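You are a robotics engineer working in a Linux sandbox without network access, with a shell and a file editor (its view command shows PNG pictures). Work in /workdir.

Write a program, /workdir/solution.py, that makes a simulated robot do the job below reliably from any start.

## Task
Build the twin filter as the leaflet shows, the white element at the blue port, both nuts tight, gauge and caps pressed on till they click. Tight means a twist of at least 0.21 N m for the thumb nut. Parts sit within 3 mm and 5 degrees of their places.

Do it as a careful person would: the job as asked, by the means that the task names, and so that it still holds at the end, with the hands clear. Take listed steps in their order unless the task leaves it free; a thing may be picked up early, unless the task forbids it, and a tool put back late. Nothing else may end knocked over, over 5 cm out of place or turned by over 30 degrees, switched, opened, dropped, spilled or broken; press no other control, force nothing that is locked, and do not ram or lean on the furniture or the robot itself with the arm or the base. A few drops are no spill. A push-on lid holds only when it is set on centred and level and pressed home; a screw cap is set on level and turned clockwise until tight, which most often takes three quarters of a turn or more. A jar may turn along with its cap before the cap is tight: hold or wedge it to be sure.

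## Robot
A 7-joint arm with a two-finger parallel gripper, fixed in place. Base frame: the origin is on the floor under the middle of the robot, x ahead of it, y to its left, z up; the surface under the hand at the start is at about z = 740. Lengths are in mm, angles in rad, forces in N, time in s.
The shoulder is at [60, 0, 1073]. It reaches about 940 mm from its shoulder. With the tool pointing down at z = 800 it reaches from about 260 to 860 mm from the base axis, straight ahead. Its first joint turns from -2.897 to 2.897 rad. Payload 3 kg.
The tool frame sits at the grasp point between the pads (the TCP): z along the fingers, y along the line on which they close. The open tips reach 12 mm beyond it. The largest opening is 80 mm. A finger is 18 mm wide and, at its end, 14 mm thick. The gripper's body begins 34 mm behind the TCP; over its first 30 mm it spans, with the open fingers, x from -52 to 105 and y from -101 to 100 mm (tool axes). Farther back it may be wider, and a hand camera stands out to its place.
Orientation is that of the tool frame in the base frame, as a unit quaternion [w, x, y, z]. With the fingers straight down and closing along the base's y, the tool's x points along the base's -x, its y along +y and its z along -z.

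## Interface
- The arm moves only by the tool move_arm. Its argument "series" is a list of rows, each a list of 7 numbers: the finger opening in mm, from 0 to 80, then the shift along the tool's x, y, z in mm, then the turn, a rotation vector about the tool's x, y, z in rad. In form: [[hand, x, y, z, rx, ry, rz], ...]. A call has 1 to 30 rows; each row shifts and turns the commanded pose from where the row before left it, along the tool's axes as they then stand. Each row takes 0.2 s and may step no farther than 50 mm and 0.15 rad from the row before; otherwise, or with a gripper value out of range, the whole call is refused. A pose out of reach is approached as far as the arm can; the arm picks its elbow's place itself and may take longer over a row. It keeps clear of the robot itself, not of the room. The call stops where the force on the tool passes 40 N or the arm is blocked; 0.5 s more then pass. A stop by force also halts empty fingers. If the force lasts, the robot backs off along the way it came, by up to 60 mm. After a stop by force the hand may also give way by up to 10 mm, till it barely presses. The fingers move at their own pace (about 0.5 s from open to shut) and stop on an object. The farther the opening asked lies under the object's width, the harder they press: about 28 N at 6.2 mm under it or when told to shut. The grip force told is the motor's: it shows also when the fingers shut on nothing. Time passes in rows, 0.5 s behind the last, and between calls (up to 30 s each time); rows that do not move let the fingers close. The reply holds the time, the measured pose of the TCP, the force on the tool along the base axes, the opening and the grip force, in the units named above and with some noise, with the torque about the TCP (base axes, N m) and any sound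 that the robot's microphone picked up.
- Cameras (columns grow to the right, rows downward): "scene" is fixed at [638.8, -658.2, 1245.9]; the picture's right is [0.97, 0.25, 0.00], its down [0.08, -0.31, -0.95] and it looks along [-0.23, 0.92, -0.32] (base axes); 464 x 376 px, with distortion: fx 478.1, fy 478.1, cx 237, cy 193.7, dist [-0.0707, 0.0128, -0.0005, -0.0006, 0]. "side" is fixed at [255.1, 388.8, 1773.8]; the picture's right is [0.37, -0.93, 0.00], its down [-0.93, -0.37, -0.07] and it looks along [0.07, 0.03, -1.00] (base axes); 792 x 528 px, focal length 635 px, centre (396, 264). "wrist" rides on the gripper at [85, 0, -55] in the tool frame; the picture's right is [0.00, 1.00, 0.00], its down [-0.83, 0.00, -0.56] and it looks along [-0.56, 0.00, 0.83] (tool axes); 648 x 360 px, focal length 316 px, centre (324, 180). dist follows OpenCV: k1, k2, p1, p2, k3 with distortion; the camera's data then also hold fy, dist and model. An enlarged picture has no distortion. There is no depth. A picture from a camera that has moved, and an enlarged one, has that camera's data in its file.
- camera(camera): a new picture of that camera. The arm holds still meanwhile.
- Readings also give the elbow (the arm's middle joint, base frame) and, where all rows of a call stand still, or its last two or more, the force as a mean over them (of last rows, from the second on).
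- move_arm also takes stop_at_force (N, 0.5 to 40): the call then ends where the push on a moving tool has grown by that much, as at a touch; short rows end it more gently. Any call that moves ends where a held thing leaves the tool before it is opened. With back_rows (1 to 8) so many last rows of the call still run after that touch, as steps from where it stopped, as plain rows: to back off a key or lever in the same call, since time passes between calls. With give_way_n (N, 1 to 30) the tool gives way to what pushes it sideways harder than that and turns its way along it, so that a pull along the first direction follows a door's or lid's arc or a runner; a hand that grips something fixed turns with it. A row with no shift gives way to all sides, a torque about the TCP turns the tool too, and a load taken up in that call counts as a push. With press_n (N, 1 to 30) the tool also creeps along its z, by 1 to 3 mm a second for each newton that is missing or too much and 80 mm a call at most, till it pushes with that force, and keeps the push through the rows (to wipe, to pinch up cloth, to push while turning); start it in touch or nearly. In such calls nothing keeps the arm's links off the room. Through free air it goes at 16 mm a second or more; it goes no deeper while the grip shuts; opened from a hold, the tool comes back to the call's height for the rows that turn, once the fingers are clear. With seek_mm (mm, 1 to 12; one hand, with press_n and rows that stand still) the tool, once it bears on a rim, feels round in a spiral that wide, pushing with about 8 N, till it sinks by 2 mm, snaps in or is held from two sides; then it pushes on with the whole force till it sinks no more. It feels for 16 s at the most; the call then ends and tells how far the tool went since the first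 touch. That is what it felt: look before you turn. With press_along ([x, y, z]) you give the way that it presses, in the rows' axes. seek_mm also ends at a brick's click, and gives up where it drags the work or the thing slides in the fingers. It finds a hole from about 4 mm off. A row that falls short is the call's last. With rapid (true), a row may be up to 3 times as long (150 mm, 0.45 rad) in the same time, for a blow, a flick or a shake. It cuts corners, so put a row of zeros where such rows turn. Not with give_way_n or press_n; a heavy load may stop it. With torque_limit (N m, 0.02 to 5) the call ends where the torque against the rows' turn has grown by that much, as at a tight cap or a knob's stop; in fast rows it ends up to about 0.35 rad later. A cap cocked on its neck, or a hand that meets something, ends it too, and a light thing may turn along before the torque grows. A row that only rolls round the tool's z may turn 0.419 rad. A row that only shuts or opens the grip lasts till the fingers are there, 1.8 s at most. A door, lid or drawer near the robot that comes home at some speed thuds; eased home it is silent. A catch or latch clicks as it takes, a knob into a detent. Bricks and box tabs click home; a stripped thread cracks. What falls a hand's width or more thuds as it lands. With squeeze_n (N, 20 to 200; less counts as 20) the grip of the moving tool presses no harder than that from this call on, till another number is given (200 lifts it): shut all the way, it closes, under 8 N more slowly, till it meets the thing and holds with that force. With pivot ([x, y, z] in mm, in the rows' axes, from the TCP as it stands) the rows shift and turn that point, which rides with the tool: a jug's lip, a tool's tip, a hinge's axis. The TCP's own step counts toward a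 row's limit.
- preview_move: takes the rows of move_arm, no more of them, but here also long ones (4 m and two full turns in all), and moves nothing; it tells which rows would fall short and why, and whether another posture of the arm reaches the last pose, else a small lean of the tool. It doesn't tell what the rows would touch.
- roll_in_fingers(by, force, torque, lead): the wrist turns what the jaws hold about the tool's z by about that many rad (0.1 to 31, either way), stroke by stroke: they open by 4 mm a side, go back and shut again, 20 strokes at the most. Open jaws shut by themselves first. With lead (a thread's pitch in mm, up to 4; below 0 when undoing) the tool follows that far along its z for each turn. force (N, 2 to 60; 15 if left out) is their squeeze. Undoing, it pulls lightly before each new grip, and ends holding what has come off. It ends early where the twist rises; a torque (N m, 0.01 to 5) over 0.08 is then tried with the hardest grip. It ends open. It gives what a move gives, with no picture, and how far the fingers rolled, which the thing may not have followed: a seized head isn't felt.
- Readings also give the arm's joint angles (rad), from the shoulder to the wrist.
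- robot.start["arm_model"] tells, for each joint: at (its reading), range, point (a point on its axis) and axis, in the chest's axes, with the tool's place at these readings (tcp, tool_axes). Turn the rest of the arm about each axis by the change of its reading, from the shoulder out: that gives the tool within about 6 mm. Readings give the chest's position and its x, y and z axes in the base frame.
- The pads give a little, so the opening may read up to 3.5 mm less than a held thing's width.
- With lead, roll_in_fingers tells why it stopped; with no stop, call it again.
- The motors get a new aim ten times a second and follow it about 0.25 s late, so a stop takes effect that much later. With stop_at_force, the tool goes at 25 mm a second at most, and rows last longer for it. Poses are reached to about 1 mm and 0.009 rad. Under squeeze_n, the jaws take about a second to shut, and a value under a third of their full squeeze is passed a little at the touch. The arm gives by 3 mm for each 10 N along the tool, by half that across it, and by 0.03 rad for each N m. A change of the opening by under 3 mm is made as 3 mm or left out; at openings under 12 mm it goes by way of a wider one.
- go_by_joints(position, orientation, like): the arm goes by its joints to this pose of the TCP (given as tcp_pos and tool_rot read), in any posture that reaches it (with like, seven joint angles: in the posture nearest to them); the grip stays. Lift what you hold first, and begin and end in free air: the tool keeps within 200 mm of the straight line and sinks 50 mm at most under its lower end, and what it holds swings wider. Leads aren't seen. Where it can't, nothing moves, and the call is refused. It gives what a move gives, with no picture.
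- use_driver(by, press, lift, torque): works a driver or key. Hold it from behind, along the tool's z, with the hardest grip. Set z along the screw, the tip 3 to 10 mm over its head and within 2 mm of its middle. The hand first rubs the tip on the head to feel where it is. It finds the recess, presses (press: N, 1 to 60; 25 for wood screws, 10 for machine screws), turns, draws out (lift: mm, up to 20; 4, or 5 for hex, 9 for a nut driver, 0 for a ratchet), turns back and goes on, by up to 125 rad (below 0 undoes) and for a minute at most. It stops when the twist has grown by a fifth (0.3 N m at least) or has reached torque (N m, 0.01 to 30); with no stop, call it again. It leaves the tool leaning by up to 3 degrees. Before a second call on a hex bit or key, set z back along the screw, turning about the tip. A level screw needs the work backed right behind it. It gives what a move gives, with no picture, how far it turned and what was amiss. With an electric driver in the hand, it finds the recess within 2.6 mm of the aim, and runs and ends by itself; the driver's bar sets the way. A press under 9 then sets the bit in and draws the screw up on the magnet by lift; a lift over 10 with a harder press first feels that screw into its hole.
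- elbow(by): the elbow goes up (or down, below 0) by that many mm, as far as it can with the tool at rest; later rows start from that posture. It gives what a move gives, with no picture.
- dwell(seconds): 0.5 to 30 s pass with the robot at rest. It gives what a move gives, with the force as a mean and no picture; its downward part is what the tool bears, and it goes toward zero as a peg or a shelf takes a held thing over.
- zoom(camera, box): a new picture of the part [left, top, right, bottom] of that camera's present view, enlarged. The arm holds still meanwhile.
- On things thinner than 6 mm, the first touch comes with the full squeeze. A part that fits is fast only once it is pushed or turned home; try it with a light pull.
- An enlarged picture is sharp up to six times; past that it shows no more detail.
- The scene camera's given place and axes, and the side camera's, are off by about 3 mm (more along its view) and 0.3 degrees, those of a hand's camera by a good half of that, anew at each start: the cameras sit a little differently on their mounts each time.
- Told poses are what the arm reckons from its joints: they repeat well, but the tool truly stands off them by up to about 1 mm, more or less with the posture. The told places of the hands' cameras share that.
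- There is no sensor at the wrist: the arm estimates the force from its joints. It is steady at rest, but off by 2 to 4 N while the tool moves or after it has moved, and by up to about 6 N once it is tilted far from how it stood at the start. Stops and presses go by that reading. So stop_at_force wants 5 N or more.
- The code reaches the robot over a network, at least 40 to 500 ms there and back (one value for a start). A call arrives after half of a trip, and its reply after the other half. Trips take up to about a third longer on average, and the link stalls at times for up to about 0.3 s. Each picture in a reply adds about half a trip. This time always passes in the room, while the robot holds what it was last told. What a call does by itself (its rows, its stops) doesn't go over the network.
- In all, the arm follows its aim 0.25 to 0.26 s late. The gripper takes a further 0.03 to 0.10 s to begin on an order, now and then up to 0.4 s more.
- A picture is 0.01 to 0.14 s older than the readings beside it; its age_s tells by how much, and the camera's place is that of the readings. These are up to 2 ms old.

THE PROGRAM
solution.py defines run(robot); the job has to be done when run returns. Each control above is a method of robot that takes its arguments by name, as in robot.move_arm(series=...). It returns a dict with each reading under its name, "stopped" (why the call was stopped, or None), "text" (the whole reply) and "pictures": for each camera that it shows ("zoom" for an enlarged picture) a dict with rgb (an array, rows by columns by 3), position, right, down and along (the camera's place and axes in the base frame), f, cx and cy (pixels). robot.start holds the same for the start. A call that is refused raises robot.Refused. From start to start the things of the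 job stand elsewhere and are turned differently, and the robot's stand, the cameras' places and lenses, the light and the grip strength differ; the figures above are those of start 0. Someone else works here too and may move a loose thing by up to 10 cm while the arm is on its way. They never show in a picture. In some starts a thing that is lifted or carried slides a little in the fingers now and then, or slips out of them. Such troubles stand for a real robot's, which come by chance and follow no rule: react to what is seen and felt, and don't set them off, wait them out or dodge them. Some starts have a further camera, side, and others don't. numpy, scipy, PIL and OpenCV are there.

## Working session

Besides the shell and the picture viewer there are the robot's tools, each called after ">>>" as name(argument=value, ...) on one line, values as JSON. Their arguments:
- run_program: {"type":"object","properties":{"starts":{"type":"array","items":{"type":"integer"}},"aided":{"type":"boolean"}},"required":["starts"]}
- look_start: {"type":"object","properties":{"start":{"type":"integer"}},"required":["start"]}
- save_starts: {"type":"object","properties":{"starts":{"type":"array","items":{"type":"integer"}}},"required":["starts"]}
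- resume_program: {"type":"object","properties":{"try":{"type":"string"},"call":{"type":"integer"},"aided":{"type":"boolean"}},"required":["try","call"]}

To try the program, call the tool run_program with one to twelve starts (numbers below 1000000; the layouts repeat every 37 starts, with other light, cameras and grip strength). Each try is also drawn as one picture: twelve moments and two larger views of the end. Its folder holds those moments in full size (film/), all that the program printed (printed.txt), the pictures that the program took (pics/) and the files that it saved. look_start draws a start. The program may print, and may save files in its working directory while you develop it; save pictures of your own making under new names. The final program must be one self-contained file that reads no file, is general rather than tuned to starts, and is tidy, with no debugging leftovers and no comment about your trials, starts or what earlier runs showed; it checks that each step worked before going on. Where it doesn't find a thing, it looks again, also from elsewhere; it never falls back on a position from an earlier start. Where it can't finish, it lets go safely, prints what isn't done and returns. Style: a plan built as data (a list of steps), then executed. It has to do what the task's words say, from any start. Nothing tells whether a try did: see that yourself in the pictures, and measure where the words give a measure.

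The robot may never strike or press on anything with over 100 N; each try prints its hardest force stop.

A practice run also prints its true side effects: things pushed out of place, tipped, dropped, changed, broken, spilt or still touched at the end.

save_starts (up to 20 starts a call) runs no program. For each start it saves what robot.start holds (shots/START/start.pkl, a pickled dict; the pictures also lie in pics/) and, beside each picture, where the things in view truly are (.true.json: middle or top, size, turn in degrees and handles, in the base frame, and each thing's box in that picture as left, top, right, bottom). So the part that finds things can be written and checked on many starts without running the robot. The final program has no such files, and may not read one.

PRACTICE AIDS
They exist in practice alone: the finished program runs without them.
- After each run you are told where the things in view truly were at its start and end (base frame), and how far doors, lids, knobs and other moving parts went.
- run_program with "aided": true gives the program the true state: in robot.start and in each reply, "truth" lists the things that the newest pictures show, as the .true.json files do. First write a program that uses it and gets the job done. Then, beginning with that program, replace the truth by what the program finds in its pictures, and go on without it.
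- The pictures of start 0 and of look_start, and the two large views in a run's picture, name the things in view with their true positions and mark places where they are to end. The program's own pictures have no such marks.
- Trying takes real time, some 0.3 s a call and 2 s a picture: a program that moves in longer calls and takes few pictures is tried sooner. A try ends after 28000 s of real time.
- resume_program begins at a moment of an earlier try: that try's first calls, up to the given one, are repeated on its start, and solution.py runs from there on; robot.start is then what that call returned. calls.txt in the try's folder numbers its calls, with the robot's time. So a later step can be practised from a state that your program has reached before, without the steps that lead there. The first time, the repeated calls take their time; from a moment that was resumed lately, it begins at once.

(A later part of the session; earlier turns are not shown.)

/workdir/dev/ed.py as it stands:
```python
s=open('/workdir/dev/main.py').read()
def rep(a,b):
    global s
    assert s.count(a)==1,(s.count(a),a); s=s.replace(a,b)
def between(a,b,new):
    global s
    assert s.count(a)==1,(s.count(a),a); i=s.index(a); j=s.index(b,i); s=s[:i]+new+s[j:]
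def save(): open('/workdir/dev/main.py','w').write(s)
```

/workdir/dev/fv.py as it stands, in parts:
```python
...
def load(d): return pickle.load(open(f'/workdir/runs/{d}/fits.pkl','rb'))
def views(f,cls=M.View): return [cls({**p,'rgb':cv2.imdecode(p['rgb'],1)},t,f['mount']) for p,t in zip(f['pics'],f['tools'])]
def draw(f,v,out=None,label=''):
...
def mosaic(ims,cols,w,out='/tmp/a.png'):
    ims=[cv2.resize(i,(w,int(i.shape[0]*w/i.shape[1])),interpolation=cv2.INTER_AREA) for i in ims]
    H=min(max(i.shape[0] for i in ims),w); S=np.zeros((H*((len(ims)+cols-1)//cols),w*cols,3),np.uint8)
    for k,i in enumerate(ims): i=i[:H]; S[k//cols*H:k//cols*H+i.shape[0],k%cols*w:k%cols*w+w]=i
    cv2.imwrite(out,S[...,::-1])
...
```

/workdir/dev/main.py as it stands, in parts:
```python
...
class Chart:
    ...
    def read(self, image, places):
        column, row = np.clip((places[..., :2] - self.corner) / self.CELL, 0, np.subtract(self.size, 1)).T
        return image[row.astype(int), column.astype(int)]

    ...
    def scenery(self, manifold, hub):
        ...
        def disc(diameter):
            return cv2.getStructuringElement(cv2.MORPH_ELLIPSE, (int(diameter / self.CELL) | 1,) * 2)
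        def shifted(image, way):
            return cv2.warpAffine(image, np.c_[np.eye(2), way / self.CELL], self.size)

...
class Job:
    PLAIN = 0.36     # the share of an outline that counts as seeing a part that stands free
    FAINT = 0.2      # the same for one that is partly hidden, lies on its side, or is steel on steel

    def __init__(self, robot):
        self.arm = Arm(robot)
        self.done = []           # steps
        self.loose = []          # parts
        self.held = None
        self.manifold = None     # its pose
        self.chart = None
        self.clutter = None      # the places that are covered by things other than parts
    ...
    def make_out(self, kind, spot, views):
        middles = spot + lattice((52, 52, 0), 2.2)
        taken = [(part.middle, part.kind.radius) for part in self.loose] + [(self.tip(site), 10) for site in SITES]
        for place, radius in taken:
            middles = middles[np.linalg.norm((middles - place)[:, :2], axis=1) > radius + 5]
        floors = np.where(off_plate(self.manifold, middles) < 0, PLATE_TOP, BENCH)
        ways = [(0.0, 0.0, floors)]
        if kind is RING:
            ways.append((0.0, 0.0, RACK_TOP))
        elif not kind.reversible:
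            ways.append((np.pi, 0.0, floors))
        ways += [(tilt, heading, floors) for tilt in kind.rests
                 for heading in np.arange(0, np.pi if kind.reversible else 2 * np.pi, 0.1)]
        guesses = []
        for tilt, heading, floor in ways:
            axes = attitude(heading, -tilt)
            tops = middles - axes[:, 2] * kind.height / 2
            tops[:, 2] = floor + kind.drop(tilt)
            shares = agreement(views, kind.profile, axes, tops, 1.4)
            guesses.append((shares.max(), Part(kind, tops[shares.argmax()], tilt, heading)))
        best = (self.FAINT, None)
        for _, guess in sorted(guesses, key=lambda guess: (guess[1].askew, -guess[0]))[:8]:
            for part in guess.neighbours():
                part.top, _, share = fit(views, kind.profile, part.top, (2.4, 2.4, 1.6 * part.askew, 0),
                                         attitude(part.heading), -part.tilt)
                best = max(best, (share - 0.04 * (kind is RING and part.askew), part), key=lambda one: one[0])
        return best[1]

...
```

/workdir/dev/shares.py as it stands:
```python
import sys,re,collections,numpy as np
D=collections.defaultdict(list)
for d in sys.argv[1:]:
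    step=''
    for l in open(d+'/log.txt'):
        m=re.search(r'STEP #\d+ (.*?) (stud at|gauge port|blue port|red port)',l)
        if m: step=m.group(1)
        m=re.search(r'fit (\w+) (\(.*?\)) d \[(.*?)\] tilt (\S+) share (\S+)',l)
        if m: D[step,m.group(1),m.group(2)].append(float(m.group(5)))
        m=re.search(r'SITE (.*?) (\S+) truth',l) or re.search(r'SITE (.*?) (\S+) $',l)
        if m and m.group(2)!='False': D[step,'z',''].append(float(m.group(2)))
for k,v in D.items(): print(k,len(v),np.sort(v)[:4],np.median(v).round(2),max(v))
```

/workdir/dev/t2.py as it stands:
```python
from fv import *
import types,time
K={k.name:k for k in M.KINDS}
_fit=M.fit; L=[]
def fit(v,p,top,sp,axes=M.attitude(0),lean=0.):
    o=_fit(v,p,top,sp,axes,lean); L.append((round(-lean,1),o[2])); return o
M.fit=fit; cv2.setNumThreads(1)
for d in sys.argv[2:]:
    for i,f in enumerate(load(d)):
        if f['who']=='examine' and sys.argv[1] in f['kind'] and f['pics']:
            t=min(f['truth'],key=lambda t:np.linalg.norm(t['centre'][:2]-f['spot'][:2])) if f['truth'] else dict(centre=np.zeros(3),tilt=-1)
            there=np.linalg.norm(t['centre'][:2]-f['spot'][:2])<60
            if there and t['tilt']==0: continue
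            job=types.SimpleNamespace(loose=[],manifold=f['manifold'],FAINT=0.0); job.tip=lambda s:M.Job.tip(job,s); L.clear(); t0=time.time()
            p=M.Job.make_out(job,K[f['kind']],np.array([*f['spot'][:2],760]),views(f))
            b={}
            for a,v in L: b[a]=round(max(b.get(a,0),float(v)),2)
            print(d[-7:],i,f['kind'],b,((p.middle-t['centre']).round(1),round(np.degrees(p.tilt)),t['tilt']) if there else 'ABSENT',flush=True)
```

```bash
cd /workdir/dev; python - <<'E'
from ed import *
rep('''    FAINT = 0.2      # the same for one that is partly hidden, lies on its side, or is steel on steel
''','''    FAIR = 0.25      # the same for one that has fallen, in any pose
    FAINT = 0.2      # the same for one that is partly hidden, or is steel on steel
''')
rep("best = (self.FAINT, None)","best = (self.FAIR, None)")
rep('''(int(diameter / self.CELL) | 1,) * 2)
        def shifted''','''(int(diameter / self.CELL) | 1,) * 2)

        def shifted''')
save()
E
sed -i 's/FAINT=0.0/FAINT=0.0,FAIR=0.0/' t2.py
cat main.py hooks.py > ../solution.py; echo "cv2.setNumThreads(1)" >> ../solution.py; python -c "import ast;ast.parse(open('../solution.py').read())"
```

```text
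(no output)
```

>>> run_program(starts=[0,1,4,6,7,9,10,15], aided=true)

```text
start 0: the program ran to its end; ended at 963 s after 411 calls; force stops 0; side effects: none; picture: runs/022_start0/film.png
truly, at the start (base frame, mm): filter manifold middle [310.0, 423.0, 802.0], turned -45.0 degrees; seal ring middle [414.0, 590.0, 755.0], turned -52.0 degrees; support core middle [216.0, 308.0, 767.0], turned -69.0 degrees; white filter element middle [439.0, 272.0, 767.0], turned -27.0 degrees; polished tube middle [148.0, 436.0, 775.0], turned -123.0 degrees; tube lid middle [16.0, 565.0, 748.0], turned 36.0 degrees; seal ring middle [462.0, 529.0, 755.0], turned -52.0 degrees; support core middle [449.0, 166.0, 767.0], turned 115.0 degrees; black filter element middle [172.0, 610.0, 767.0], turned 28.0 degrees; polished tube middle [547.0, 301.0, 775.0], turned 160.0 degrees; tube lid middle [302.0, 222.0, 748.0], turned 88.0 degrees; thumb nut middle [298.0, 618.0, 749.0], turned -25.0 degrees; blue port cap middle [367.0, 650.0, 751.0], turned 63.0 degrees; thumb nut middle [589.0, 430.0, 749.0], turned -79.0 degrees; red port cap middle [553.0, 498.0, 751.0], turned 36.0 degrees; pressure gauge middle [636.0, 474.0, 756.0], turned -23.0 degrees
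truly, at the end (base frame, mm): filter manifold middle [307.0, 421.0, 802.0], turned -44.0 degrees; seal ring middle [355.0, 391.0, 768.0], turned -77.0 degrees; support core middle [356.0, 391.0, 805.0], turned -122.0 degrees; white filter element middle [277.0, 469.0, 805.0], turned 3.0 degrees; polished tube middle [355.0, 391.0, 805.0], turned -146.0 degrees; tube lid middle [276.0, 468.0, 841.0], turned 5.0 degrees; seal ring middle [276.0, 467.0, 768.0], turned -36.0 degrees; support core middle [277.0, 468.0, 805.0], turned 157.0 degrees; black filter element middle [356.0, 392.0, 805.0], turned 2.0 degrees; polished tube middle [276.0, 468.0, 805.0], turned -166.0 degrees; tube lid middle [355.0, 391.0, 841.0], turned 94.0 degrees; thumb nut middle [276.0, 467.0, 857.0], turned -60.0 degrees; blue port cap middle [231.0, 511.0, 782.0], turned 100.0 degrees; thumb nut middle [355.0, 391.0, 857.0], turned -135.0 degrees; red port cap middle [401.0, 347.0, 782.0], turned -67.0 degrees; pressure gauge middle [287.0, 399.0, 788.0], turned 25.0 degrees
Setback: the arm didn't get through (stopped in row 4: the held thing left the tool; the commanded pose is now the measured one).

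start 1: the program ran to its end; ended at 834 s after 372 calls; force stops 0; side effects: none; picture: runs/022_start1/film.png
truly, at the start (base frame, mm): filter manifold middle [284.0, 460.0, 802.0], turned 174.0 degrees; seal ring middle [404.0, 646.0, 755.0], turned -64.0 degrees; support core middle [231.0, 659.0, 767.0], turned 110.0 degrees; white filter element middle [453.0, 367.0, 767.0], turned 122.0 degrees; polished tube middle [37.0, 780.0, 775.0], turned -127.0 degrees; tube lid middle [94.0, 595.0, 748.0], turned -169.0 degrees; seal ring middle [438.0, 576.0, 755.0], turned -64.0 degrees; support core middle [623.0, 234.0, 767.0], turned 161.0 degrees; black filter element middle [123.0, 716.0, 767.0], turned -100.0 degrees; polished tube middle [504.0, 288.0, 775.0], turned -65.0 degrees; tube lid middle [375.0, 249.0, 748.0], turned 118.0 degrees; thumb nut middle [196.0, 747.0, 749.0], turned 116.0 degrees; blue port cap middle [358.0, 713.0, 751.0], turned 47.0 degrees; thumb nut middle [553.0, 376.0, 749.0], turned 113.0 degrees; red port cap middle [545.0, 521.0, 751.0], turned 98.0 degrees; pressure gauge middle [632.0, 357.0, 756.0], turned 162.0 degrees
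truly, at the end (base frame, mm): filter manifold middle [285.0, 458.0, 802.0], turned 174.0 degrees; seal ring middle [229.0, 452.0, 768.0], turned -111.0 degrees; support core middle [339.0, 440.0, 805.0], turned 89.0 degrees; white filter element middle [338.0, 440.0, 805.0], turned 138.0 degrees; polished tube middle [230.0, 453.0, 805.0], turned -148.0 degrees; tube lid middle [339.0, 441.0, 841.0], turned 160.0 degrees; seal ring middle [338.0, 441.0, 768.0], turned -68.0 degrees; support core middle [229.0, 453.0, 805.0], turned -175.0 degrees; black filter element middle [228.0, 454.0, 805.0], turned -115.0 degrees; polished tube middle [339.0, 440.0, 805.0], turned -43.0 degrees; tube lid middle [229.0, 453.0, 841.0], turned 148.0 degrees; thumb nut middle [229.0, 453.0, 857.0], turned 28.0 degrees; blue port cap middle [401.0, 434.0, 782.0], turned 71.0 degrees; thumb nut middle [338.0, 440.0, 857.0], turned 52.0 degrees; red port cap middle [166.0, 459.0, 782.0], turned -77.0 degrees; pressure gauge middle [288.0, 488.0, 788.0], turned -127.0 degrees
Setback: the thumb nut has moved.

start 4: the program ran to its end; ended at 877 s after 402 calls; force stops 0; side effects: none; picture: runs/022_start4/film.png
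truly, at the start (base frame, mm): filter manifold middle [326.0, 384.0, 802.0], turned 148.0 degrees; seal ring middle [438.0, 550.0, 755.0], turned -45.0 degrees; support core middle [126.0, 521.0, 767.0], turned 158.0 degrees; white filter element middle [537.0, 292.0, 767.0], turned 85.0 degrees; polished tube middle [384.0, 813.0, 775.0], turned -54.0 degrees; tube lid middle [98.0, 765.0, 748.0], turned 172.0 degrees; seal ring middle [493.0, 495.0, 755.0], turned -45.0 degrees; support core middle [625.0, 320.0, 767.0], turned 43.0 degrees; black filter element middle [241.0, 636.0, 767.0], turned 94.0 degrees; polished tube middle [585.0, 215.0, 775.0], turned 39.0 degrees; tube lid middle [507.0, 121.0, 748.0], turned -50.0 degrees; thumb nut middle [298.0, 740.0, 749.0], turned 22.0 degrees; blue port cap middle [349.0, 637.0, 751.0], turned 13.0 degrees; thumb nut middle [506.0, 390.0, 749.0], turned 173.0 degrees; red port cap middle [656.0, 459.0, 751.0], turned -72.0 degrees; pressure gauge middle [670.0, 384.0, 756.0], turned 79.0 degrees
truly, at the end (base frame, mm): filter manifold middle [325.0, 383.0, 802.0], turned 148.0 degrees; seal ring middle [365.0, 343.0, 768.0], turned -135.0 degrees; support core middle [365.0, 344.0, 805.0], turned 98.0 degrees; white filter element middle [364.0, 345.0, 805.0], turned 89.0 degrees; polished tube middle [272.0, 402.0, 805.0], turned -121.0 degrees; tube lid middle [365.0, 344.0, 841.0], turned 133.0 degrees; seal ring middle [271.0, 401.0, 768.0], turned -27.0 degrees; support core middle [271.0, 402.0, 805.0], turned 59.0 degrees; black filter element middle [271.0, 402.0, 805.0], turned 75.0 degrees; polished tube middle [365.0, 344.0, 805.0], turned 64.0 degrees; tube lid middle [272.0, 402.0, 841.0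], turned -24.0 degrees; thumb nut middle [272.0, 402.0, 857.0], turned -49.0 degrees; blue port cap middle [418.0, 310.0, 782.0], turned 25.0 degrees; thumb nut middle [365.0, 343.0, 857.0], turned 118.0 degrees; red port cap middle [218.0, 435.0, 782.0], turned -25.0 degrees; pressure gauge middle [340.0, 408.0, 788.0], turned -21.0 degrees
Setback: the arm didn't get through (stopped in row 3: the held thing left the tool; the commanded pose is now the measured one).
Setback: the arm didn't get through (stopped in row 11: the held thing left the tool; the commanded pose is now the measured one).

start 6: the program ran to its end; ended at 982 s after 358 calls; force stops 0; side effects: none; picture: runs/022_start6/film.png
truly, at the start (base frame, mm): filter manifold middle [478.0, 440.0, 802.0], turned -43.0 degrees; seal ring middle [502.0, 616.0, 755.0], turned -32.0 degrees; support core middle [154.0, 648.0, 767.0], turned -133.0 degrees; white filter element middle [643.0, 295.0, 767.0], turned 64.0 degrees; polished tube middle [245.0, 642.0, 775.0], turned -136.0 degrees; tube lid middle [388.0, 640.0, 748.0], turned -72.0 degrees; seal ring middle [568.0, 574.0, 755.0], turned -32.0 degrees; support core middle [314.0, 364.0, 767.0], turned -19.0 degrees; black filter element middle [206.0, 531.0, 767.0], turned -91.0 degrees; polished tube middle [784.0, 244.0, 775.0], turned -165.0 degrees; tube lid middle [466.0, 272.0, 748.0], turned -167.0 degrees; thumb nut middle [330.0, 727.0, 749.0], turned -141.0 degrees; blue port cap middle [452.0, 714.0, 751.0], turned -136.0 degrees; thumb nut middle [726.0, 359.0, 749.0], turned -12.0 degrees; red port cap middle [656.0, 454.0, 751.0], turned -11.0 degrees; pressure gauge middle [828.0, 428.0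, 756.0], turned -139.0 degrees
truly, at the end (base frame, mm): filter manifold middle [478.0, 440.0, 802.0], turned -43.0 degrees; seal ring middle [447.0, 486.0, 768.0], turned -108.0 degrees; support core middle [447.0, 486.0, 805.0], turned -163.0 degrees; white filter element middle [448.0, 486.0, 805.0], turned 88.0 degrees; polished tube middle [446.0, 487.0, 805.0], turned -161.0 degrees; tube lid middle [446.0, 487.0, 841.0], turned -82.0 degrees; seal ring middle [527.0, 411.0, 768.0], turned -14.0 degrees; support core middle [527.0, 412.0, 805.0], turned -39.0 degrees; black filter element middle [527.0, 413.0, 805.0], turned -124.0 degrees; polished tube middle [527.0, 411.0, 805.0], turned -141.0 degrees; tube lid middle [527.0, 412.0, 841.0], turned -159.0 degrees; thumb nut middle [446.0, 486.0, 857.0], turned 132.0 degrees; blue port cap middle [400.0, 529.0, 782.0], turned 145.0 degrees; thumb nut middle [527.0, 411.0, 857.0], turned -63.0 degrees; red port cap middle [573.0, 369.0, 782.0], turned -99.0 degrees; pressure gauge middle [458.0, 418.0, 788.0], turned 153.0 degrees

start 7: the program ran to its end; ended at 900 s after 349 calls; force stops 0; side effects: none; picture: runs/022_start7/film.png
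truly, at the start (base frame, mm): filter manifold middle [358.0, 379.0, 802.0], turned -43.0 degrees; seal ring middle [477.0, 552.0, 755.0], turned -77.0 degrees; support core middle [132.0, 445.0, 767.0], turned 141.0 degrees; white filter element middle [451.0, 144.0, 767.0], turned 53.0 degrees; polished tube middle [167.0, 654.0, 775.0], turned -141.0 degrees; tube lid middle [182.0, 373.0, 748.0], turned -19.0 degrees; seal ring middle [495.0, 476.0, 755.0], turned -77.0 degrees; support core middle [549.0, 299.0, 767.0], turned 147.0 degrees; black filter element middle [192.0, 492.0, 767.0], turned 71.0 degrees; polished tube middle [514.0, 61.0, 775.0], turned 70.0 degrees; tube lid middle [761.0, 281.0, 748.0], turned 66.0 degrees; thumb nut middle [371.0, 647.0, 749.0], turned -88.0 degrees; blue port cap middle [354.0, 570.0, 751.0], turned 125.0 degrees; thumb nut middle [621.0, 49.0, 749.0], turned 32.0 degrees; red port cap middle [640.0, 259.0, 751.0], turned 172.0 degrees; pressure gauge middle [742.0, 136.0, 756.0], turned 51.0 degrees
truly, at the end (base frame, mm): filter manifold middle [358.0, 377.0, 802.0], turned -44.0 degrees; seal ring middle [406.0, 347.0, 768.0], turned -87.0 degrees; support core middle [406.0, 348.0, 805.0], turned 103.0 degrees; white filter element middle [327.0, 425.0, 805.0], turned 88.0 degrees; polished tube middle [326.0, 424.0, 805.0], turned -166.0 degrees; tube lid middle [407.0, 347.0, 841.0], turned -50.0 degrees; seal ring middle [327.0, 424.0, 768.0], turned -34.0 degrees; support core middle [327.0, 424.0, 805.0], turned 175.0 degrees; black filter element middle [405.0, 349.0, 805.0], turned 41.0 degrees; polished tube middle [406.0, 348.0, 805.0], turned 104.0 degrees; tube lid middle [327.0, 425.0,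 841.0], turned 101.0 degrees; thumb nut middle [406.0, 348.0, 857.0], turned 177.0 degrees; blue port cap middle [281.0, 467.0, 782.0], turned 84.0 degrees; thumb nut middle [327.0, 424.0, 857.0], turned 23.0 degrees; red port cap middle [451.0, 304.0, 782.0], turned 103.0 degrees; pressure gauge middle [337.0, 355.0, 788.0], turned -114.0 degrees

start 9: the program ran to its end; ended at 795 s after 359 calls; force stops 0; side effects: none; picture: runs/022_start9/film.png
truly, at the start (base frame, mm): filter manifold middle [326.0, 439.0, 802.0], turned 140.0 degrees; seal ring middle [415.0, 587.0, 755.0], turned -48.0 degrees; support core middle [37.0, 597.0, 767.0], turned -140.0 degrees; white filter element middle [473.0, 246.0, 767.0], turned -18.0 degrees; polished tube middle [175.0, 753.0, 775.0], turned -156.0 degrees; tube lid middle [212.0, 368.0, 748.0], turned -123.0 degrees; seal ring middle [467.0, 529.0, 755.0], turned -48.0 degrees; support core middle [643.0, 211.0, 767.0], turned -27.0 degrees; black filter element middle [120.0, 550.0, 767.0], turned 54.0 degrees; polished tube middle [491.0, 89.0, 775.0], turned -128.0 degrees; tube lid middle [356.0, 196.0, 748.0], turned 56.0 degrees; thumb nut middle [353.0, 687.0, 749.0], turned 73.0 degrees; blue port cap middle [214.0, 618.0, 751.0], turned 99.0 degrees; thumb nut middle [507.0, 352.0, 749.0], turned -136.0 degrees; red port cap middle [580.0, 462.0, 751.0], turned -171.0 degrees; pressure gauge middle [655.0, 322.0, 756.0], turned 121.0 degrees
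truly, at the end (base frame, mm): filter manifold middle [326.0, 438.0, 802.0], turned 140.0 degrees; seal ring middle [276.0, 465.0, 768.0], turned -28.0 degrees; support core middle [359.0, 394.0, 805.0], turned 164.0 degrees; white filter element middle [359.0, 395.0, 805.0], turned 2.0 degrees; polished tube middle [360.0, 394.0, 805.0], turned 175.0 degrees; tube lid middle [276.0, 465.0, 841.0], turned -127.0 degrees; seal ring middle [359.0, 393.0, 768.0], turned -70.0 degrees; support core middle [276.0, 465.0, 805.0], turned 5.0 degrees; black filter element middle [276.0, 466.0, 805.0], turned 34.0 degrees; polished tube middle [276.0, 465.0, 805.0], turned -76.0 degrees; tube lid middle [360.0, 394.0, 841.0], turned 76.0 degrees; thumb nut middle [276.0, 465.0, 857.0], turned 6.0 degrees; blue port cap middle [408.0, 353.0, 782.0], turned 107.0 degrees; thumb nut middle [360.0, 394.0, 857.0], turned -176.0 degrees; red port cap middle [228.0, 505.0, 782.0], turned -91.0 degrees; pressure gauge middle [345.0, 461.0, 788.0], turned 8.0 degrees

start 10: the program ran to its end; ended at 1163 s after 438 calls; force stops 0; side effects: none; picture: runs/022_start10/film.png
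truly, at the start (base frame, mm): filter manifold middle [326.0, 372.0, 802.0], turned -53.0 degrees; seal ring middle [376.0, 501.0, 755.0], turned -41.0 degrees; support core middle [145.0, 373.0, 767.0], turned 166.0 degrees; white filter element middle [477.0, 193.0, 767.0], turned 105.0 degrees; polished tube middle [83.0, 710.0, 775.0], turned 130.0 degrees; tube lid middle [8.0, 577.0, 748.0], turned 155.0 degrees; seal ring middle [435.0, 449.0, 755.0], turned -41.0 degrees; support core middle [578.0, 171.0, 767.0], turned 17.0 degrees; black filter element middle [170.0, 614.0, 767.0], turned -115.0 degrees; polished tube middle [702.0, 112.0, 775.0], turned 153.0 degrees; tube lid middle [594.0, 353.0, 748.0], turned 83.0 degrees; thumb nut middle [370.0, 668.0, 749.0], turned -139.0 degrees; blue port cap middle [332.0, 591.0, 751.0], turned -111.0 degrees; thumb nut middle [544.0, 223.0, 749.0], turned 130.0 degrees; red port cap middle [509.0, 493.0, 751.0], turned 32.0 degrees; pressure gauge middle [713.0, 289.0, 756.0], turned 126.0 degrees
truly, at the end (base frame, mm): filter manifold middle [326.0, 372.0, 802.0], turned -53.0 degrees; seal ring middle [303.0, 423.0, 768.0], turned -111.0 degrees; support core middle [368.0, 335.0, 805.0], turned 138.0 degrees; white filter element middle [304.0, 423.0, 805.0], turned 141.0 degrees; polished tube middle [368.0, 336.0, 805.0], turned 90.0 degrees; tube lid middle [302.0, 423.0, 841.0], turned 106.0 degrees; seal ring middle [368.0, 335.0, 768.0], turned -160.0 degrees; support core middle [303.0, 423.0, 805.0], turned 57.0 degrees; black filter element middle [368.0, 335.0, 805.0], turned -147.0 degrees; polished tube middle [303.0, 423.0, 805.0], turned -155.0 degrees; tube lid middle [368.0,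 336.0, 841.0], turned 100.0 degrees; thumb nut middle [368.0, 335.0, 857.0], turned 146.0 degrees; blue port cap middle [265.0, 474.0, 782.0], turned -155.0 degrees; thumb nut middle [303.0, 423.0, 857.0], turned 106.0 degrees; red port cap middle [406.0, 284.0, 782.0], turned -61.0 degrees; pressure gauge middle [302.0, 354.0, 788.0], turned -70.0 degrees
Setback: the arm didn't get through (stopped in row 7: the held thing left the tool; the commanded pose is now the measured one).
Setback: the arm didn't get through (stopped in row 30: the held thing left the tool; the commanded pose is now the measured one).

start 15: the program ran to its end; ended at 1024 s after 445 calls; force stops 0; side effects: none; picture: runs/022_start15/film.png
truly, at the start (base frame, mm): filter manifold middle [368.0, 421.0, 802.0], turned 153.0 degrees; seal ring middle [454.0, 603.0, 755.0], turned -30.0 degrees; support core middle [248.0, 317.0, 767.0], turned 74.0 degrees; white filter element middle [566.0, 269.0, 767.0], turned 132.0 degrees; polished tube middle [88.0, 736.0, 775.0], turned 95.0 degrees; tube lid middle [134.0, 521.0, 748.0], turned -9.0 degrees; seal ring middle [522.0, 564.0, 755.0], turned -30.0 degrees; support core middle [442.0, 200.0, 767.0], turned 35.0 degrees; black filter element middle [195.0, 588.0, 767.0], turned -25.0 degrees; polished tube middle [625.0, 342.0, 775.0], turned 25.0 degrees; tube lid middle [497.0, 146.0, 748.0], turned -163.0 degrees; thumb nut middle [227.0, 701.0, 749.0], turned 139.0 degrees; blue port cap middle [292.0, 649.0, 751.0], turned -169.0 degrees; thumb nut middle [719.0, 410.0, 749.0], turned -172.0 degrees; red port cap middle [602.0, 450.0, 751.0], turned 108.0 degrees; pressure gauge middle [728.0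, 320.0, 756.0], turned -31.0 degrees
truly, at the end (base frame, mm): filter manifold middle [367.0, 420.0, 802.0], turned 153.0 degrees; seal ring middle [411.0, 384.0, 768.0], turned -136.0 degrees; support core middle [312.0, 433.0, 805.0], turned 85.0 degrees; white filter element middle [410.0, 383.0, 805.0], turned 152.0 degrees; polished tube middle [311.0, 434.0, 805.0], turned 66.0 degrees; tube lid middle [410.0, 384.0, 841.0], turned -48.0 degrees; seal ring middle [312.0, 433.0, 768.0], turned -19.0 degrees; support core middle [410.0, 383.0, 805.0], turned 41.0 degrees; black filter element middle [311.0, 433.0, 805.0], turned -41.0 degrees; polished tube middle [411.0, 384.0, 805.0], turned 40.0 degrees; tube lid middle [312.0, 434.0, 841.0], turned -123.0 degrees; thumb nut middle [312.0, 434.0, 857.0], turned 55.0 degrees; blue port cap middle [467.0, 356.0, 782.0], turned -161.0 degrees; thumb nut middle [410.0, 384.0, 857.0], turned 135.0 degrees; red port cap middle [256.0, 462.0, 782.0], turned -68.0 degrees; pressure gauge middle [380.0, 446.0, 788.0], turned -92.0 degrees
Setback: the support core doesn't go onto the stud at the red port.
Setback: the lid doesn't go onto the stud at the blue port.
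Setback: the arm didn't get through (stopped in row 4: the held thing left the tool; the commanded pose is now the measured one).
```

```bash
cd /workdir/runs; ls 022_start15; grep -n "PRINT" 022_start15/log.txt; awk '/STEP.*support core stud at the red/{p=1} /STEP.*white element/{p=0} p' 022_start15/log.txt | cut -c1-230
```

```text
calls.txt
film
film.png
fits.pkl
log.txt
pics
printed.txt
solution.py
70: 190.7 PRINT Setback: the support core doesn't go onto the stud at the red port.
180: 418.3 PRINT Setback: the lid doesn't go onto the stud at the blue port.
232: 513.2 PRINT Setback: the arm didn't get through (stopped in row 4: the held thing left the tool; the commanded pose is now the measured one).
 145.1 STEP #96 support core stud at the red port [1.019, 0.291, -0.197, 2.122, 0.082, 0.738, -0.009]
 145.1   att r/twist/lean [369.11  -0.06   0.  ] room 3.9
 148.2    fit find (4.6, 1.4) d [ 3.2 -3.4  0. ] tilt 0.000 share 0.68
 150.1    fit find (4.6, 1.4) d [ 0.6 -0.4  0. ] tilt 0.000 share 0.55
 151.9    #101 move {'stop_at_force': 12} [247.7 316.7 794. ] F [-0.5, -0.9, 0.0] gap 32.4  
 153.2    #102 move  [247.8 316.8 793.8] F [-0.6, -1.0, 0.6] gap 18.0  
 153.2    fit see_held (4.6, 1.4) d [-0.   0.4  0. ] tilt 0.018 share 0.45
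 153.2   grasped [ 0.5  0.  -1.2] lean -0.00 top z 795.0 truth d [-0.55  0.63] z [740.0, 795.0] tilt 0
 153.2   att r/twist/lean [504.61  -0.26  -0.  ] room 12.0
 156.6    fit see_held (4.6, 1.4) d [0.  0.4 1.6] tilt 0.025 share 0.44
 156.6   held [ 0.5  0.  -1.2] lean -0.00 top z 935.5 truth d [0.03 1.25] z [878.0, 934.0] tilt 1
 156.6    fit find (22.5, 0) d [-0.6 -0.4  0. ] tilt 0.000 share 0.59
 162.9    #108 move {'stop_at_force': 9} [313.8 435.4 833.5] F [0.6, -0.3, 1.9] gap 18.0 stopped in row 13: the force on the tool changed b 
 169.2    #109 move {'press_n': 12, 'seek_mm': 3} [314.3 434.  833.3] F [-0.2, 2.3, -0.7] gap 18.0 stopped in row 4: it sank and bears again, or is h 
 183.2    #110 move {'press_n': 12, 'seek_mm': 3} [314.5 434.9 833.3] F [-3.4, -0.2, 2.1] gap 18.0 stopped in row 4: it sank and bears again, or is h 
 190.7    #111 move {'press_n': 12, 'seek_mm': 3} [314.3 434.  833.3] F [-1.6, -0.2, 2.2] gap 18.0 stopped in row 4: it sank and bears again, or is h 
 190.7 PRINT Setback: the support core doesn't go onto the stud at the red port.
 190.7   att r/twist/lean [620.    -0.12  -0.  ] room 28.6
 199.2    #113 move {'stop_at_force': 12} [ 41.9 619.4 804.6] F [-1.3, -0.4, 0.0] gap 18.0  
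 201.5    #114 move {'stop_at_force': 6} [ 41.8 619.5 796.2] F [-0.7, 0.2, -0.3] gap 18.0 stopped in row 8: the force on the tool changed by 
 202.7    #115 move  [ 41.8 619.5 796.1] F [-0.6, 0.4, -0.6] gap 28.8  
 205.3    #117 move  [ 42.  619.3 895.2] F [-1.1, -0.4, 0.2] gap 36.8  
 227.5 survey cpu 12.8 12 []
 227.5   att r/twist/lean [619.87   1.49   0.  ] room 19.0
 246.7    fit find (4.6, 1.4) d [ 0.6 -0.6  0. ] tilt 0.000 share 0.51
 248.7    fit find (4.6, 1.4) d [0.6 0.6 0. ] tilt 0.000 share 0.57
 250.6    #139 move {'stop_at_force': 12} [ 42.7 619.  793. ] F [-0.6, -0.3, 0.3] gap 32.0  
 251.8    #140 move  [ 42.7 619.1 793.1] F [-0.3, -0.3, 0.4] gap 18.0  
 251.8    fit see_held (4.6, 1.4) d [-0.  -0.   0.6] tilt 0.011 share 0.39
 251.8   grasped [-0.62  0.   -1.9 ] lean -0.01 top z 795.0 truth d [-1.1  -0.18] z [740.0, 795.0] tilt 0
 251.8   att r/twist/lean [503.83   1.63  -0.01] room 15.8
 257.1    fit see_held (4.6, 1.4) d [-0.   0.4  1.2] tilt 0.011 share 0.41
 257.1   held [-0.62  0.   -1.9 ] lean -0.01 top z 934.7 truth d [-0.16  0.11] z [880.0, 935.0] tilt 0
 257.1    fit find (22.5, 0) d [ 0.6 -1.4  0. ] tilt 0.000 share 0.68
 263.5    #146 move {'stop_at_force': 9} [314.2 434.2 831.7] F [-2.5, -0.3, 0.8] gap 18.0 stopped in row 13: the force on the tool changed b 
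 264.7    #147 move  [314.2 434.3 831.7] F [-2.3, 0.3, -0.5] gap 29.2  
 268.1    fit on_site (4.6, 1.4) d [-0.2 -0.6 -4.2] tilt 0.000 share 0.38
 268.1   SITE support core -0.2 truth d [-0.95  0.41] z [777.0, 832.0] tilt 0
```

```bash
cd /workdir/runs; awk '/STEP.*lid stud at the blue/{p=1} /STEP.*lid stud at the red/{p=0} p' 022_start15/log.txt | cut -c1-230; python ../dev/shares.py 022_*
```

```text
 373.9 STEP #230 lid stud at the blue port [1.025, 0.134, 0.082, 2.347, -0.014, 0.661, -1.269]
 373.9   att r/twist/lean [525.9    1.31   0.  ] room 14.7
 373.9   att r/twist/lean [461.55   1.29   0.  ] room 7.7
 377.4    fit find (4.4, 0.3) d [ 0.2 -0.2  0. ] tilt 0.000 share 0.59
 379.2    fit find (4.4, 0.3) d [0.6 0.6 0. ] tilt 0.000 share 0.68
 380.9    #235 move {'stop_at_force': 12} [134.8 520.8 760.9] F [-1.7, -0.6, 0.9] gap 67.6  
 382.1    #236 move  [134.8 520.8 760.5] F [-1.6, -0.4, 0.9] gap 54.0  
 382.1    fit see_held (4.4, 0.3) d [-0.   0.2  0.6] tilt -0.006 share 0.53
 382.1   grasped [0.03 0.   4.5 ] lean 0.00 top z 756.0 truth d [-0.85 -0.79] z [740.0, 756.0] tilt 0
 382.1   att r/twist/lean [520.59   1.35   0.  ] room 4.9
 386.6    fit see_held (4.4, 0.3) d [-0.   0.4  0.8] tilt -0.012 share 0.50
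 386.6   held [0.03 0.   4.5 ] lean 0.00 top z 896.1 truth d [-0.92  0.21] z [880.0, 896.0] tilt 0
 386.6    fit find (25, 1.3) d [0.6 0.  0. ] tilt 0.000 share 0.58
 386.6    fit find (3, 0) d [0.2 0.4 0. ] tilt 0.000 share 0.39
 390.8    #243 move {'stop_at_force': 9} [411.6 385.  859.3] F [-0.8, -1.0, -0.3] gap 53.6 stopped in row 5: the force on the tool changed by 
 396.1    #244 move {'press_n': 12, 'seek_mm': 3} [412.4 386.5 859.1] F [-2.1, -2.0, 1.7] gap 53.6 stopped in row 4: it sank and bears again, or is h 
 402.9    #245 move {'press_n': 12, 'seek_mm': 3} [412.3 384.8 858.7] F [-2.0, -0.1, 0.0] gap 53.6 stopped in row 4: it sank and bears again, or is h 
 418.3    #246 move {'press_n': 12, 'seek_mm': 3} [412.4 385.1 858.3] F [-0.5, 0.0, 0.6] gap 53.6 stopped in row 4: it sank and bears again, or is h 
 418.3 PRINT Setback: the lid doesn't go onto the stud at the blue port.
 418.3   att r/twist/lean [580.     1.34   0.  ] room 20.9
 426.0    #248 move {'stop_at_force': 12} [616.6 160.7 772.3] F [-1.5, -0.9, -0.7] gap 53.6  
 427.6    #249 move {'stop_at_force': 6} [617.  160.6 765.7] F [-0.3, -0.5, 0.6] gap 53.6 stopped in row 5: the force on the tool changed by 
 428.8    #250 move  [617.  160.6 765.7] F [-0.2, -0.2, 0.2] gap 64.4  
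 431.6    #252 move  [617.3 159.7 895.2] F [-1.6, -0.7, 0.7] gap 72.4  
 445.9 survey cpu 6.9 7 []
 445.9   att r/twist/lean [578.55   1.41   0.  ] room 20.7
 445.9   att r/twist/lean [461.4    1.71   0.  ] room 7.7
 460.9    fit find (4.4, 0.3) d [ 0.4 -1.   0. ] tilt 0.000 share 0.59
 462.7    fit find (4.4, 0.3) d [ 0.8 -0.2  0. ] tilt 0.000 share 0.75
 464.4    #271 move {'stop_at_force': 12} [616.  159.8 760.1] F [-1.3, 0.8, -0.2] gap 68.0  
 465.6    #272 move  [615.7 160.1 760.2] F [-1.6, 0.6, -0.3] gap 54.4  
 465.6    fit see_held (4.4, 0.3) d [-0.   0.2  0.2] tilt -0.012 share 0.53
 465.6   grasped [0.43 0.   4.2 ] lean -0.00 top z 756.0 truth d [-0.75  0.31] z [740.0, 756.0] tilt 0
 465.6   att r/twist/lean [521.12   1.28  -0.  ] room 4.8
 470.6    fit see_held (4.4, 0.3) d [-0.   0.4  0.4] tilt -0.006 share 0.51
 470.6   held [0.43 0.   4.2 ] lean -0.00 top z 896.0 truth d [-0.31  0.08] z [880.0, 896.0] tilt 0
 470.6    fit find (25, 1.3) d [0.4 0.2 0. ] tilt 0.000 share 0.61
 470.6    fit find (3, 0) d [-0.2  0.   0. ] tilt 0.000 share 0.36
 474.9    #279 move {'stop_at_force': 9} [411.8 385.6 853.1] F [-0.5, -0.3, 0.3] gap 54.4 stopped in row 5: the force on the tool changed by 
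 476.1    #280 move  [411.8 385.6 853.1] F [-0.3, 0.1, -0.3] gap 65.2  
 479.3    fit on_site (4.4, 0.3) d [ 0.2  0.2 -4.2] tilt 0.000 share 0.43
 479.3   SITE lid -0.2 truth d [0.43 0.31] z [833.0, 849.0] tilt 0
('seal ring', 'find', '(27, 2)') 32 [0.82 0.82 0.84 0.84] 0.94 1.04
('seal ring', 'see_held', '(27, 2)') 32 [0.69 0.7  0.71 0.72] 0.76 0.8
('seal ring', 'find', '(22.5, 0)') 16 [0.68 0.74 0.75 0.76] 0.8 0.9
('seal ring', 'on_site', '(27, 2)') 16 [0.74 0.76 0.76 0.77] 0.78 0.93
('seal ring', 'z', '') 16 [0.4 0.4 0.9 1.2] 1.8 4.4
('support core', 'find', '(4.6, 1.4)') 40 [0.42 0.48 0.49 0.5 ] 0.6 0.72
('support core', 'see_held', '(4.6, 1.4)') 37 [0.34 0.34 0.36 0.37] 0.42 0.5
('support core', 'find', '(22.5, 0)') 17 [0.49 0.52 0.53 0.56] 0.58 0.68
('support core', 'on_site', '(4.6, 1.4)') 16 [0.26 0.26 0.29 0.31] 0.36 0.46
('support core', 'z', '') 16 [-1.  -0.6 -0.6 -0.6] -0.2 2.2
('white element', 'find', '(10.6, 1)') 18 [0.48 0.55 0.58 0.64] 0.67 0.73
('white element', 'see_held', '(10.6, 1)') 17 [0.4  0.48 0.51 0.51] 0.55 0.61
('white element', 'find', '(4.6, 1.4)') 8 [0.37 0.38 0.39 0.39] 0.4 0.46
('white element', 'find', '(3, 0)') 8 [0.31 0.33 0.35 0.35] 0.36 0.43
('white element', 'on_site', '(10.6, 1)') 10 [0.4  0.47 0.47 0.51] 0.52 0.57
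('white element', 'z', '') 10 [-1.  -0.8  0.   0. ] 0.0 0.6
('black element', 'find', '(10.6, 1)') 16 [0.55 0.6  0.6  0.61] 0.63 0.69
('black element', 'see_held', '(10.6, 1)') 16 [0.48 0.49 0.5  0.53] 0.56 0.64
('black element', 'find', '(4.6, 1.4)') 8 [0.22 0.36 0.36 0.38] 0.38 0.49
('black element', 'find', '(3, 0)') 8 [0.31 0.35 0.35 0.37] 0.38 0.41
('black element', 'on_site', '(10.6, 1)') 8 [0.44 0.46 0.47 0.48] 0.48 0.54
('black element', 'z', '') 8 [-1.2 -0.6 -0.4 -0.4] -0.3 0.6
('tube', 'find', '(25, 1.3)') 34 [0.47 0.54 0.55 0.55] 0.65 0.71
('tube', 'see_held', '(25, 1.3)') 33 [0.33 0.36 0.37 0.38] 0.47 0.56
('tube', 'find', '(10.6, 1)') 16 [0.44 0.49 0.51 0.52] 0.54 0.6
('tube', 'find', '(3, 0)') 16 [0.34 0.35 0.37 0.38] 0.43 0.54
('tube', 'on_site', '(25, 1.3)') 16 [0.48 0.52 0.52 0.53] 0.58 0.64
('tube', 'z', '') 16 [-1.  -1.  -0.8 -0.8] -0.2 0.4
('lid', 'find', '(4.4, 0.3)') 46 [0.55 0.56 0.56 0.57] 0.63 0.75
('lid', 'see_held', '(4.4, 0.3)') 40 [0.33 0.37 0.41 0.42] 0.5 0.59
('lid', 'find', '(25, 1.3)') 17 [0.39 0.51 0.58 0.59] 0.61 0.68
('lid', 'find', '(3, 0)') 17 [0.29 0.3  0.3  0.33] 0.36 0.42
('lid', 'on_site', '(4.4, 0.3)') 16 [0.37 0.37 0.39 0.43] 0.45 0.47
('lid', 'z', '') 16 [-1.4 -1.2 -0.6 -0.6] -0.4 0.8
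('thumb nut', 'find', '(4.2, 0)') 36 [0.05 0.53 0.54 0.56] 0.61 0.74
('thumb nut', 'see_held', '(4.2, 0)') 33 [0.37 0.38 0.39 0.39] 0.45 0.53
('thumb nut', 'find', '(4.4, 0.3)') 16 [0.34 0.36 0.4  0.42] 0.44 0.5
('thumb nut', 'find', '(3, 0)') 16 [0.3  0.3  0.32 0.32] 0.36 0.4
('thumb nut', 'on_site', '(4.2, 0)') 16 [0.48 0.49 0.5  0.51] 0.54 0.61
('thumb nut', 'z', '') 16 [-1.2 -1.  -1.  -1. ] -0.6 0.2
('gauge', 'find', '(17, 0)') 18 [0.57 0.58 0.6  0.61] 0.7 0.82
('gauge', 'see_held', '(17, 0)') 17 [0.36 0.43 0.43 0.45] 0.48 0.52
('gauge', 'find', '(3.3, 0)') 8 [0.54 0.55 0.59 0.62] 0.62 0.73
('gauge', 'on_site', '(17, 0)') 8 [0.62 0.64 0.64 0.71] 0.72 0.81
('gauge', 'z', '') 8 [-1.8 -1.4 -1.  -0.2] -0.2 0.2
('blue cap', 'find', '(8.5, 0)') 18 [0.57 0.59 0.6  0.61] 0.7 0.82
('blue cap', 'see_held', '(8.5, 0)') 17 [0.55 0.55 0.55 0.56] 0.57 0.65
('blue cap', 'find', '(5.3, 0)') 8 [0.62 0.65 0.65 0.65] 0.67 0.72
('blue cap', 'on_site', '(8.5, 0)') 8 [0.47 0.52 0.53 0.58] 0.6 0.68
('blue cap', 'z', '') 8 [-1.6 -0.6 -0.4  0.4] 0.4 1.0
('red cap', 'find', '(8.5, 0)') 16 [0.61 0.62 0.63 0.64] 0.67 0.74
('red cap', 'see_held', '(8.5, 0)') 16 [0.47 0.53 0.55 0.55] 0.58 0.66
('red cap', 'find', '(5.3, 0)') 8 [0.59 0.6  0.64 0.65] 0.66 0.77
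('red cap', 'on_site', '(8.5, 0)') 8 [0.5  0.58 0.61 0.66] 0.66 0.7
('red cap', 'z', '') 8 [-0.6 -0.6 -0.2 -0.2] -0.2 1.0
```

```bash
cd /workdir/runs; grep -h "SITE seal ring" 018_*/log.txt 02[012]_*/log.txt | awk '{print $5, $(NF-3),$(NF-2),$NF}' | sort -n | tr '\n' ';' ; echo; grep -l "SITE seal ring 4" 022_*/log.txt;  grep -h -B12 "SITE seal ring 4" 022_*/log.txt | cut -c1-200
```

```text
0.4 [766.0, 770.0] 0;0.4 [766.0, 770.0] 0;0.9 [766.0, 770.0] 0;1.2 [766.0, 770.0] 0;1.2 [766.0, 770.0] 0;1.3 [766.0, 770.0] 0;1.4 [766.0, 770.0] 0;1.4 [766.0, 770.0] 0;1.4 [766.0, 770.0] 0;1.5 [766.0, 770.0] 0;1.5 [766.0, 770.0] 0;1.5 [766.0, 770.0] 0;1.5 [766.0, 770.0] 0;1.6 [766.0, 770.0] 0;1.6 [766.0, 770.0] 0;1.6 [766.0, 770.0] 0;1.6 [766.0, 770.0] 0;1.7 [766.0, 770.0] 0;1.7 [766.0, 770.0] 0;1.8 [766.0, 770.0] 0;1.8 [766.0, 770.0] 0;1.8 [766.0, 770.0] 0;1.9 [766.0, 770.0] 0;1.9 [766.0, 770.0] 0;2.0 [766.0, 770.0] 0;2.0 [766.0, 770.0] 0;2.0 [766.0, 770.0] 0;2.0 [766.0, 770.0] 0;2.1 [766.0, 770.0] 0;2.1 [766.0, 770.0] 0;2.1 [766.0, 770.0] 0;2.1 [766.0, 770.0] 0;2.2 [766.0, 770.0] 0;2.2 [766.0, 770.0] 0;2.3 [766.0, 770.0] 0;2.3 [766.0, 770.0] 0;2.3 [766.0, 770.0] 0;2.3 [766.0, 770.0] 0;2.4 [766.0, 770.0] 0;4.4 [764.0, 782.0] 10;
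022_start1/log.txt
  66.5    fit find (27, 2) d [-0.5  0.   0. ] tilt 0.000 share 0.84
  69.1    #45 move {'stop_at_force': 5} [450.9 550.2 761.4] F [-1.0, -0.8, -1.3] gap 16.0  
  70.3    #46 move  [450.8 550.3 761.4] F [-1.2, -0.7, -0.6] gap 4.2  
  70.3    fit see_held (27, 2) d [-1.6 -0.8  0.3] tilt -0.007 share 0.73
  70.3   grasped [ 0.51 26.8   4.28] lean -0.00 top z 757.0 truth d [ 0.9  -0.39] z [754.0, 758.0] tilt 0
  70.3   att r/twist/lean [510.45  -0.53   0.6 ] room 11.7
  74.3    fit see_held (27, 2) d [-1.9 -0.8  0.8] tilt -0.007 share 0.78
  74.3   held [ 0.51 26.8   4.28] lean -0.00 top z 898.0 truth d [0.99 0.1 ] z [878.0, 914.0] tilt 34
  74.3    fit find (22.5, 0) d [0. 0. 0.] tilt 0.000 share 0.90
  80.6    #52 move {'stop_at_force': 9} [356.5 420.4 792.2] F [-1.0, -1.1, -1.4] gap 4.2  
  81.8    #53 move  [356.4 420.4 792.2] F [0.3, -1.7, -1.6] gap 13.3  
  86.2    fit on_site (27, 2) d [-0.7  0.7  0.4] tilt 0.000 share 0.93
  86.2   SITE seal ring 4.4 truth d [-1.32  1.17] z [764.0, 782.0] tilt 10
```

```bash
cd /workdir/dev; python fv.py 022_start1 | cut -c1-400; python - <<'E'
from fv import *
F=load('022_start1'); idx=[i for i,f in enumerate(F) if f['who']=='on_site'][:2]
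ims=[draw(F[i],v,label=str(i)) for i in idx for v in views(F[i])]
mosaic(ims,2,600)
E
```

```text
0 survey 0 t42 | 1 find 27 t65 | 2 find 27 t66 | 3 see_he 27 t70 | 4 see_he 27 t74 | 5 find 22.5 t74 | 6 on_sit 27 t86 | 7 find 27 t89 | 8 find 27 t91 | 9 see_he 27 t94 | 10 see_he 27 t100 | 11 find 22.5 t100 | 12 on_sit 27 t111 | 13 find 4.6 t114 | 14 find 4.6 t116 | 15 see_he 4.6 t119 | 16 see_he 4.6 t124 | 17 find 22.5 t124 | 18 on_sit 4.6 t134 | 19 find 4.6 t138 | 20 find 4.6 t140 | 21 see_he 
```

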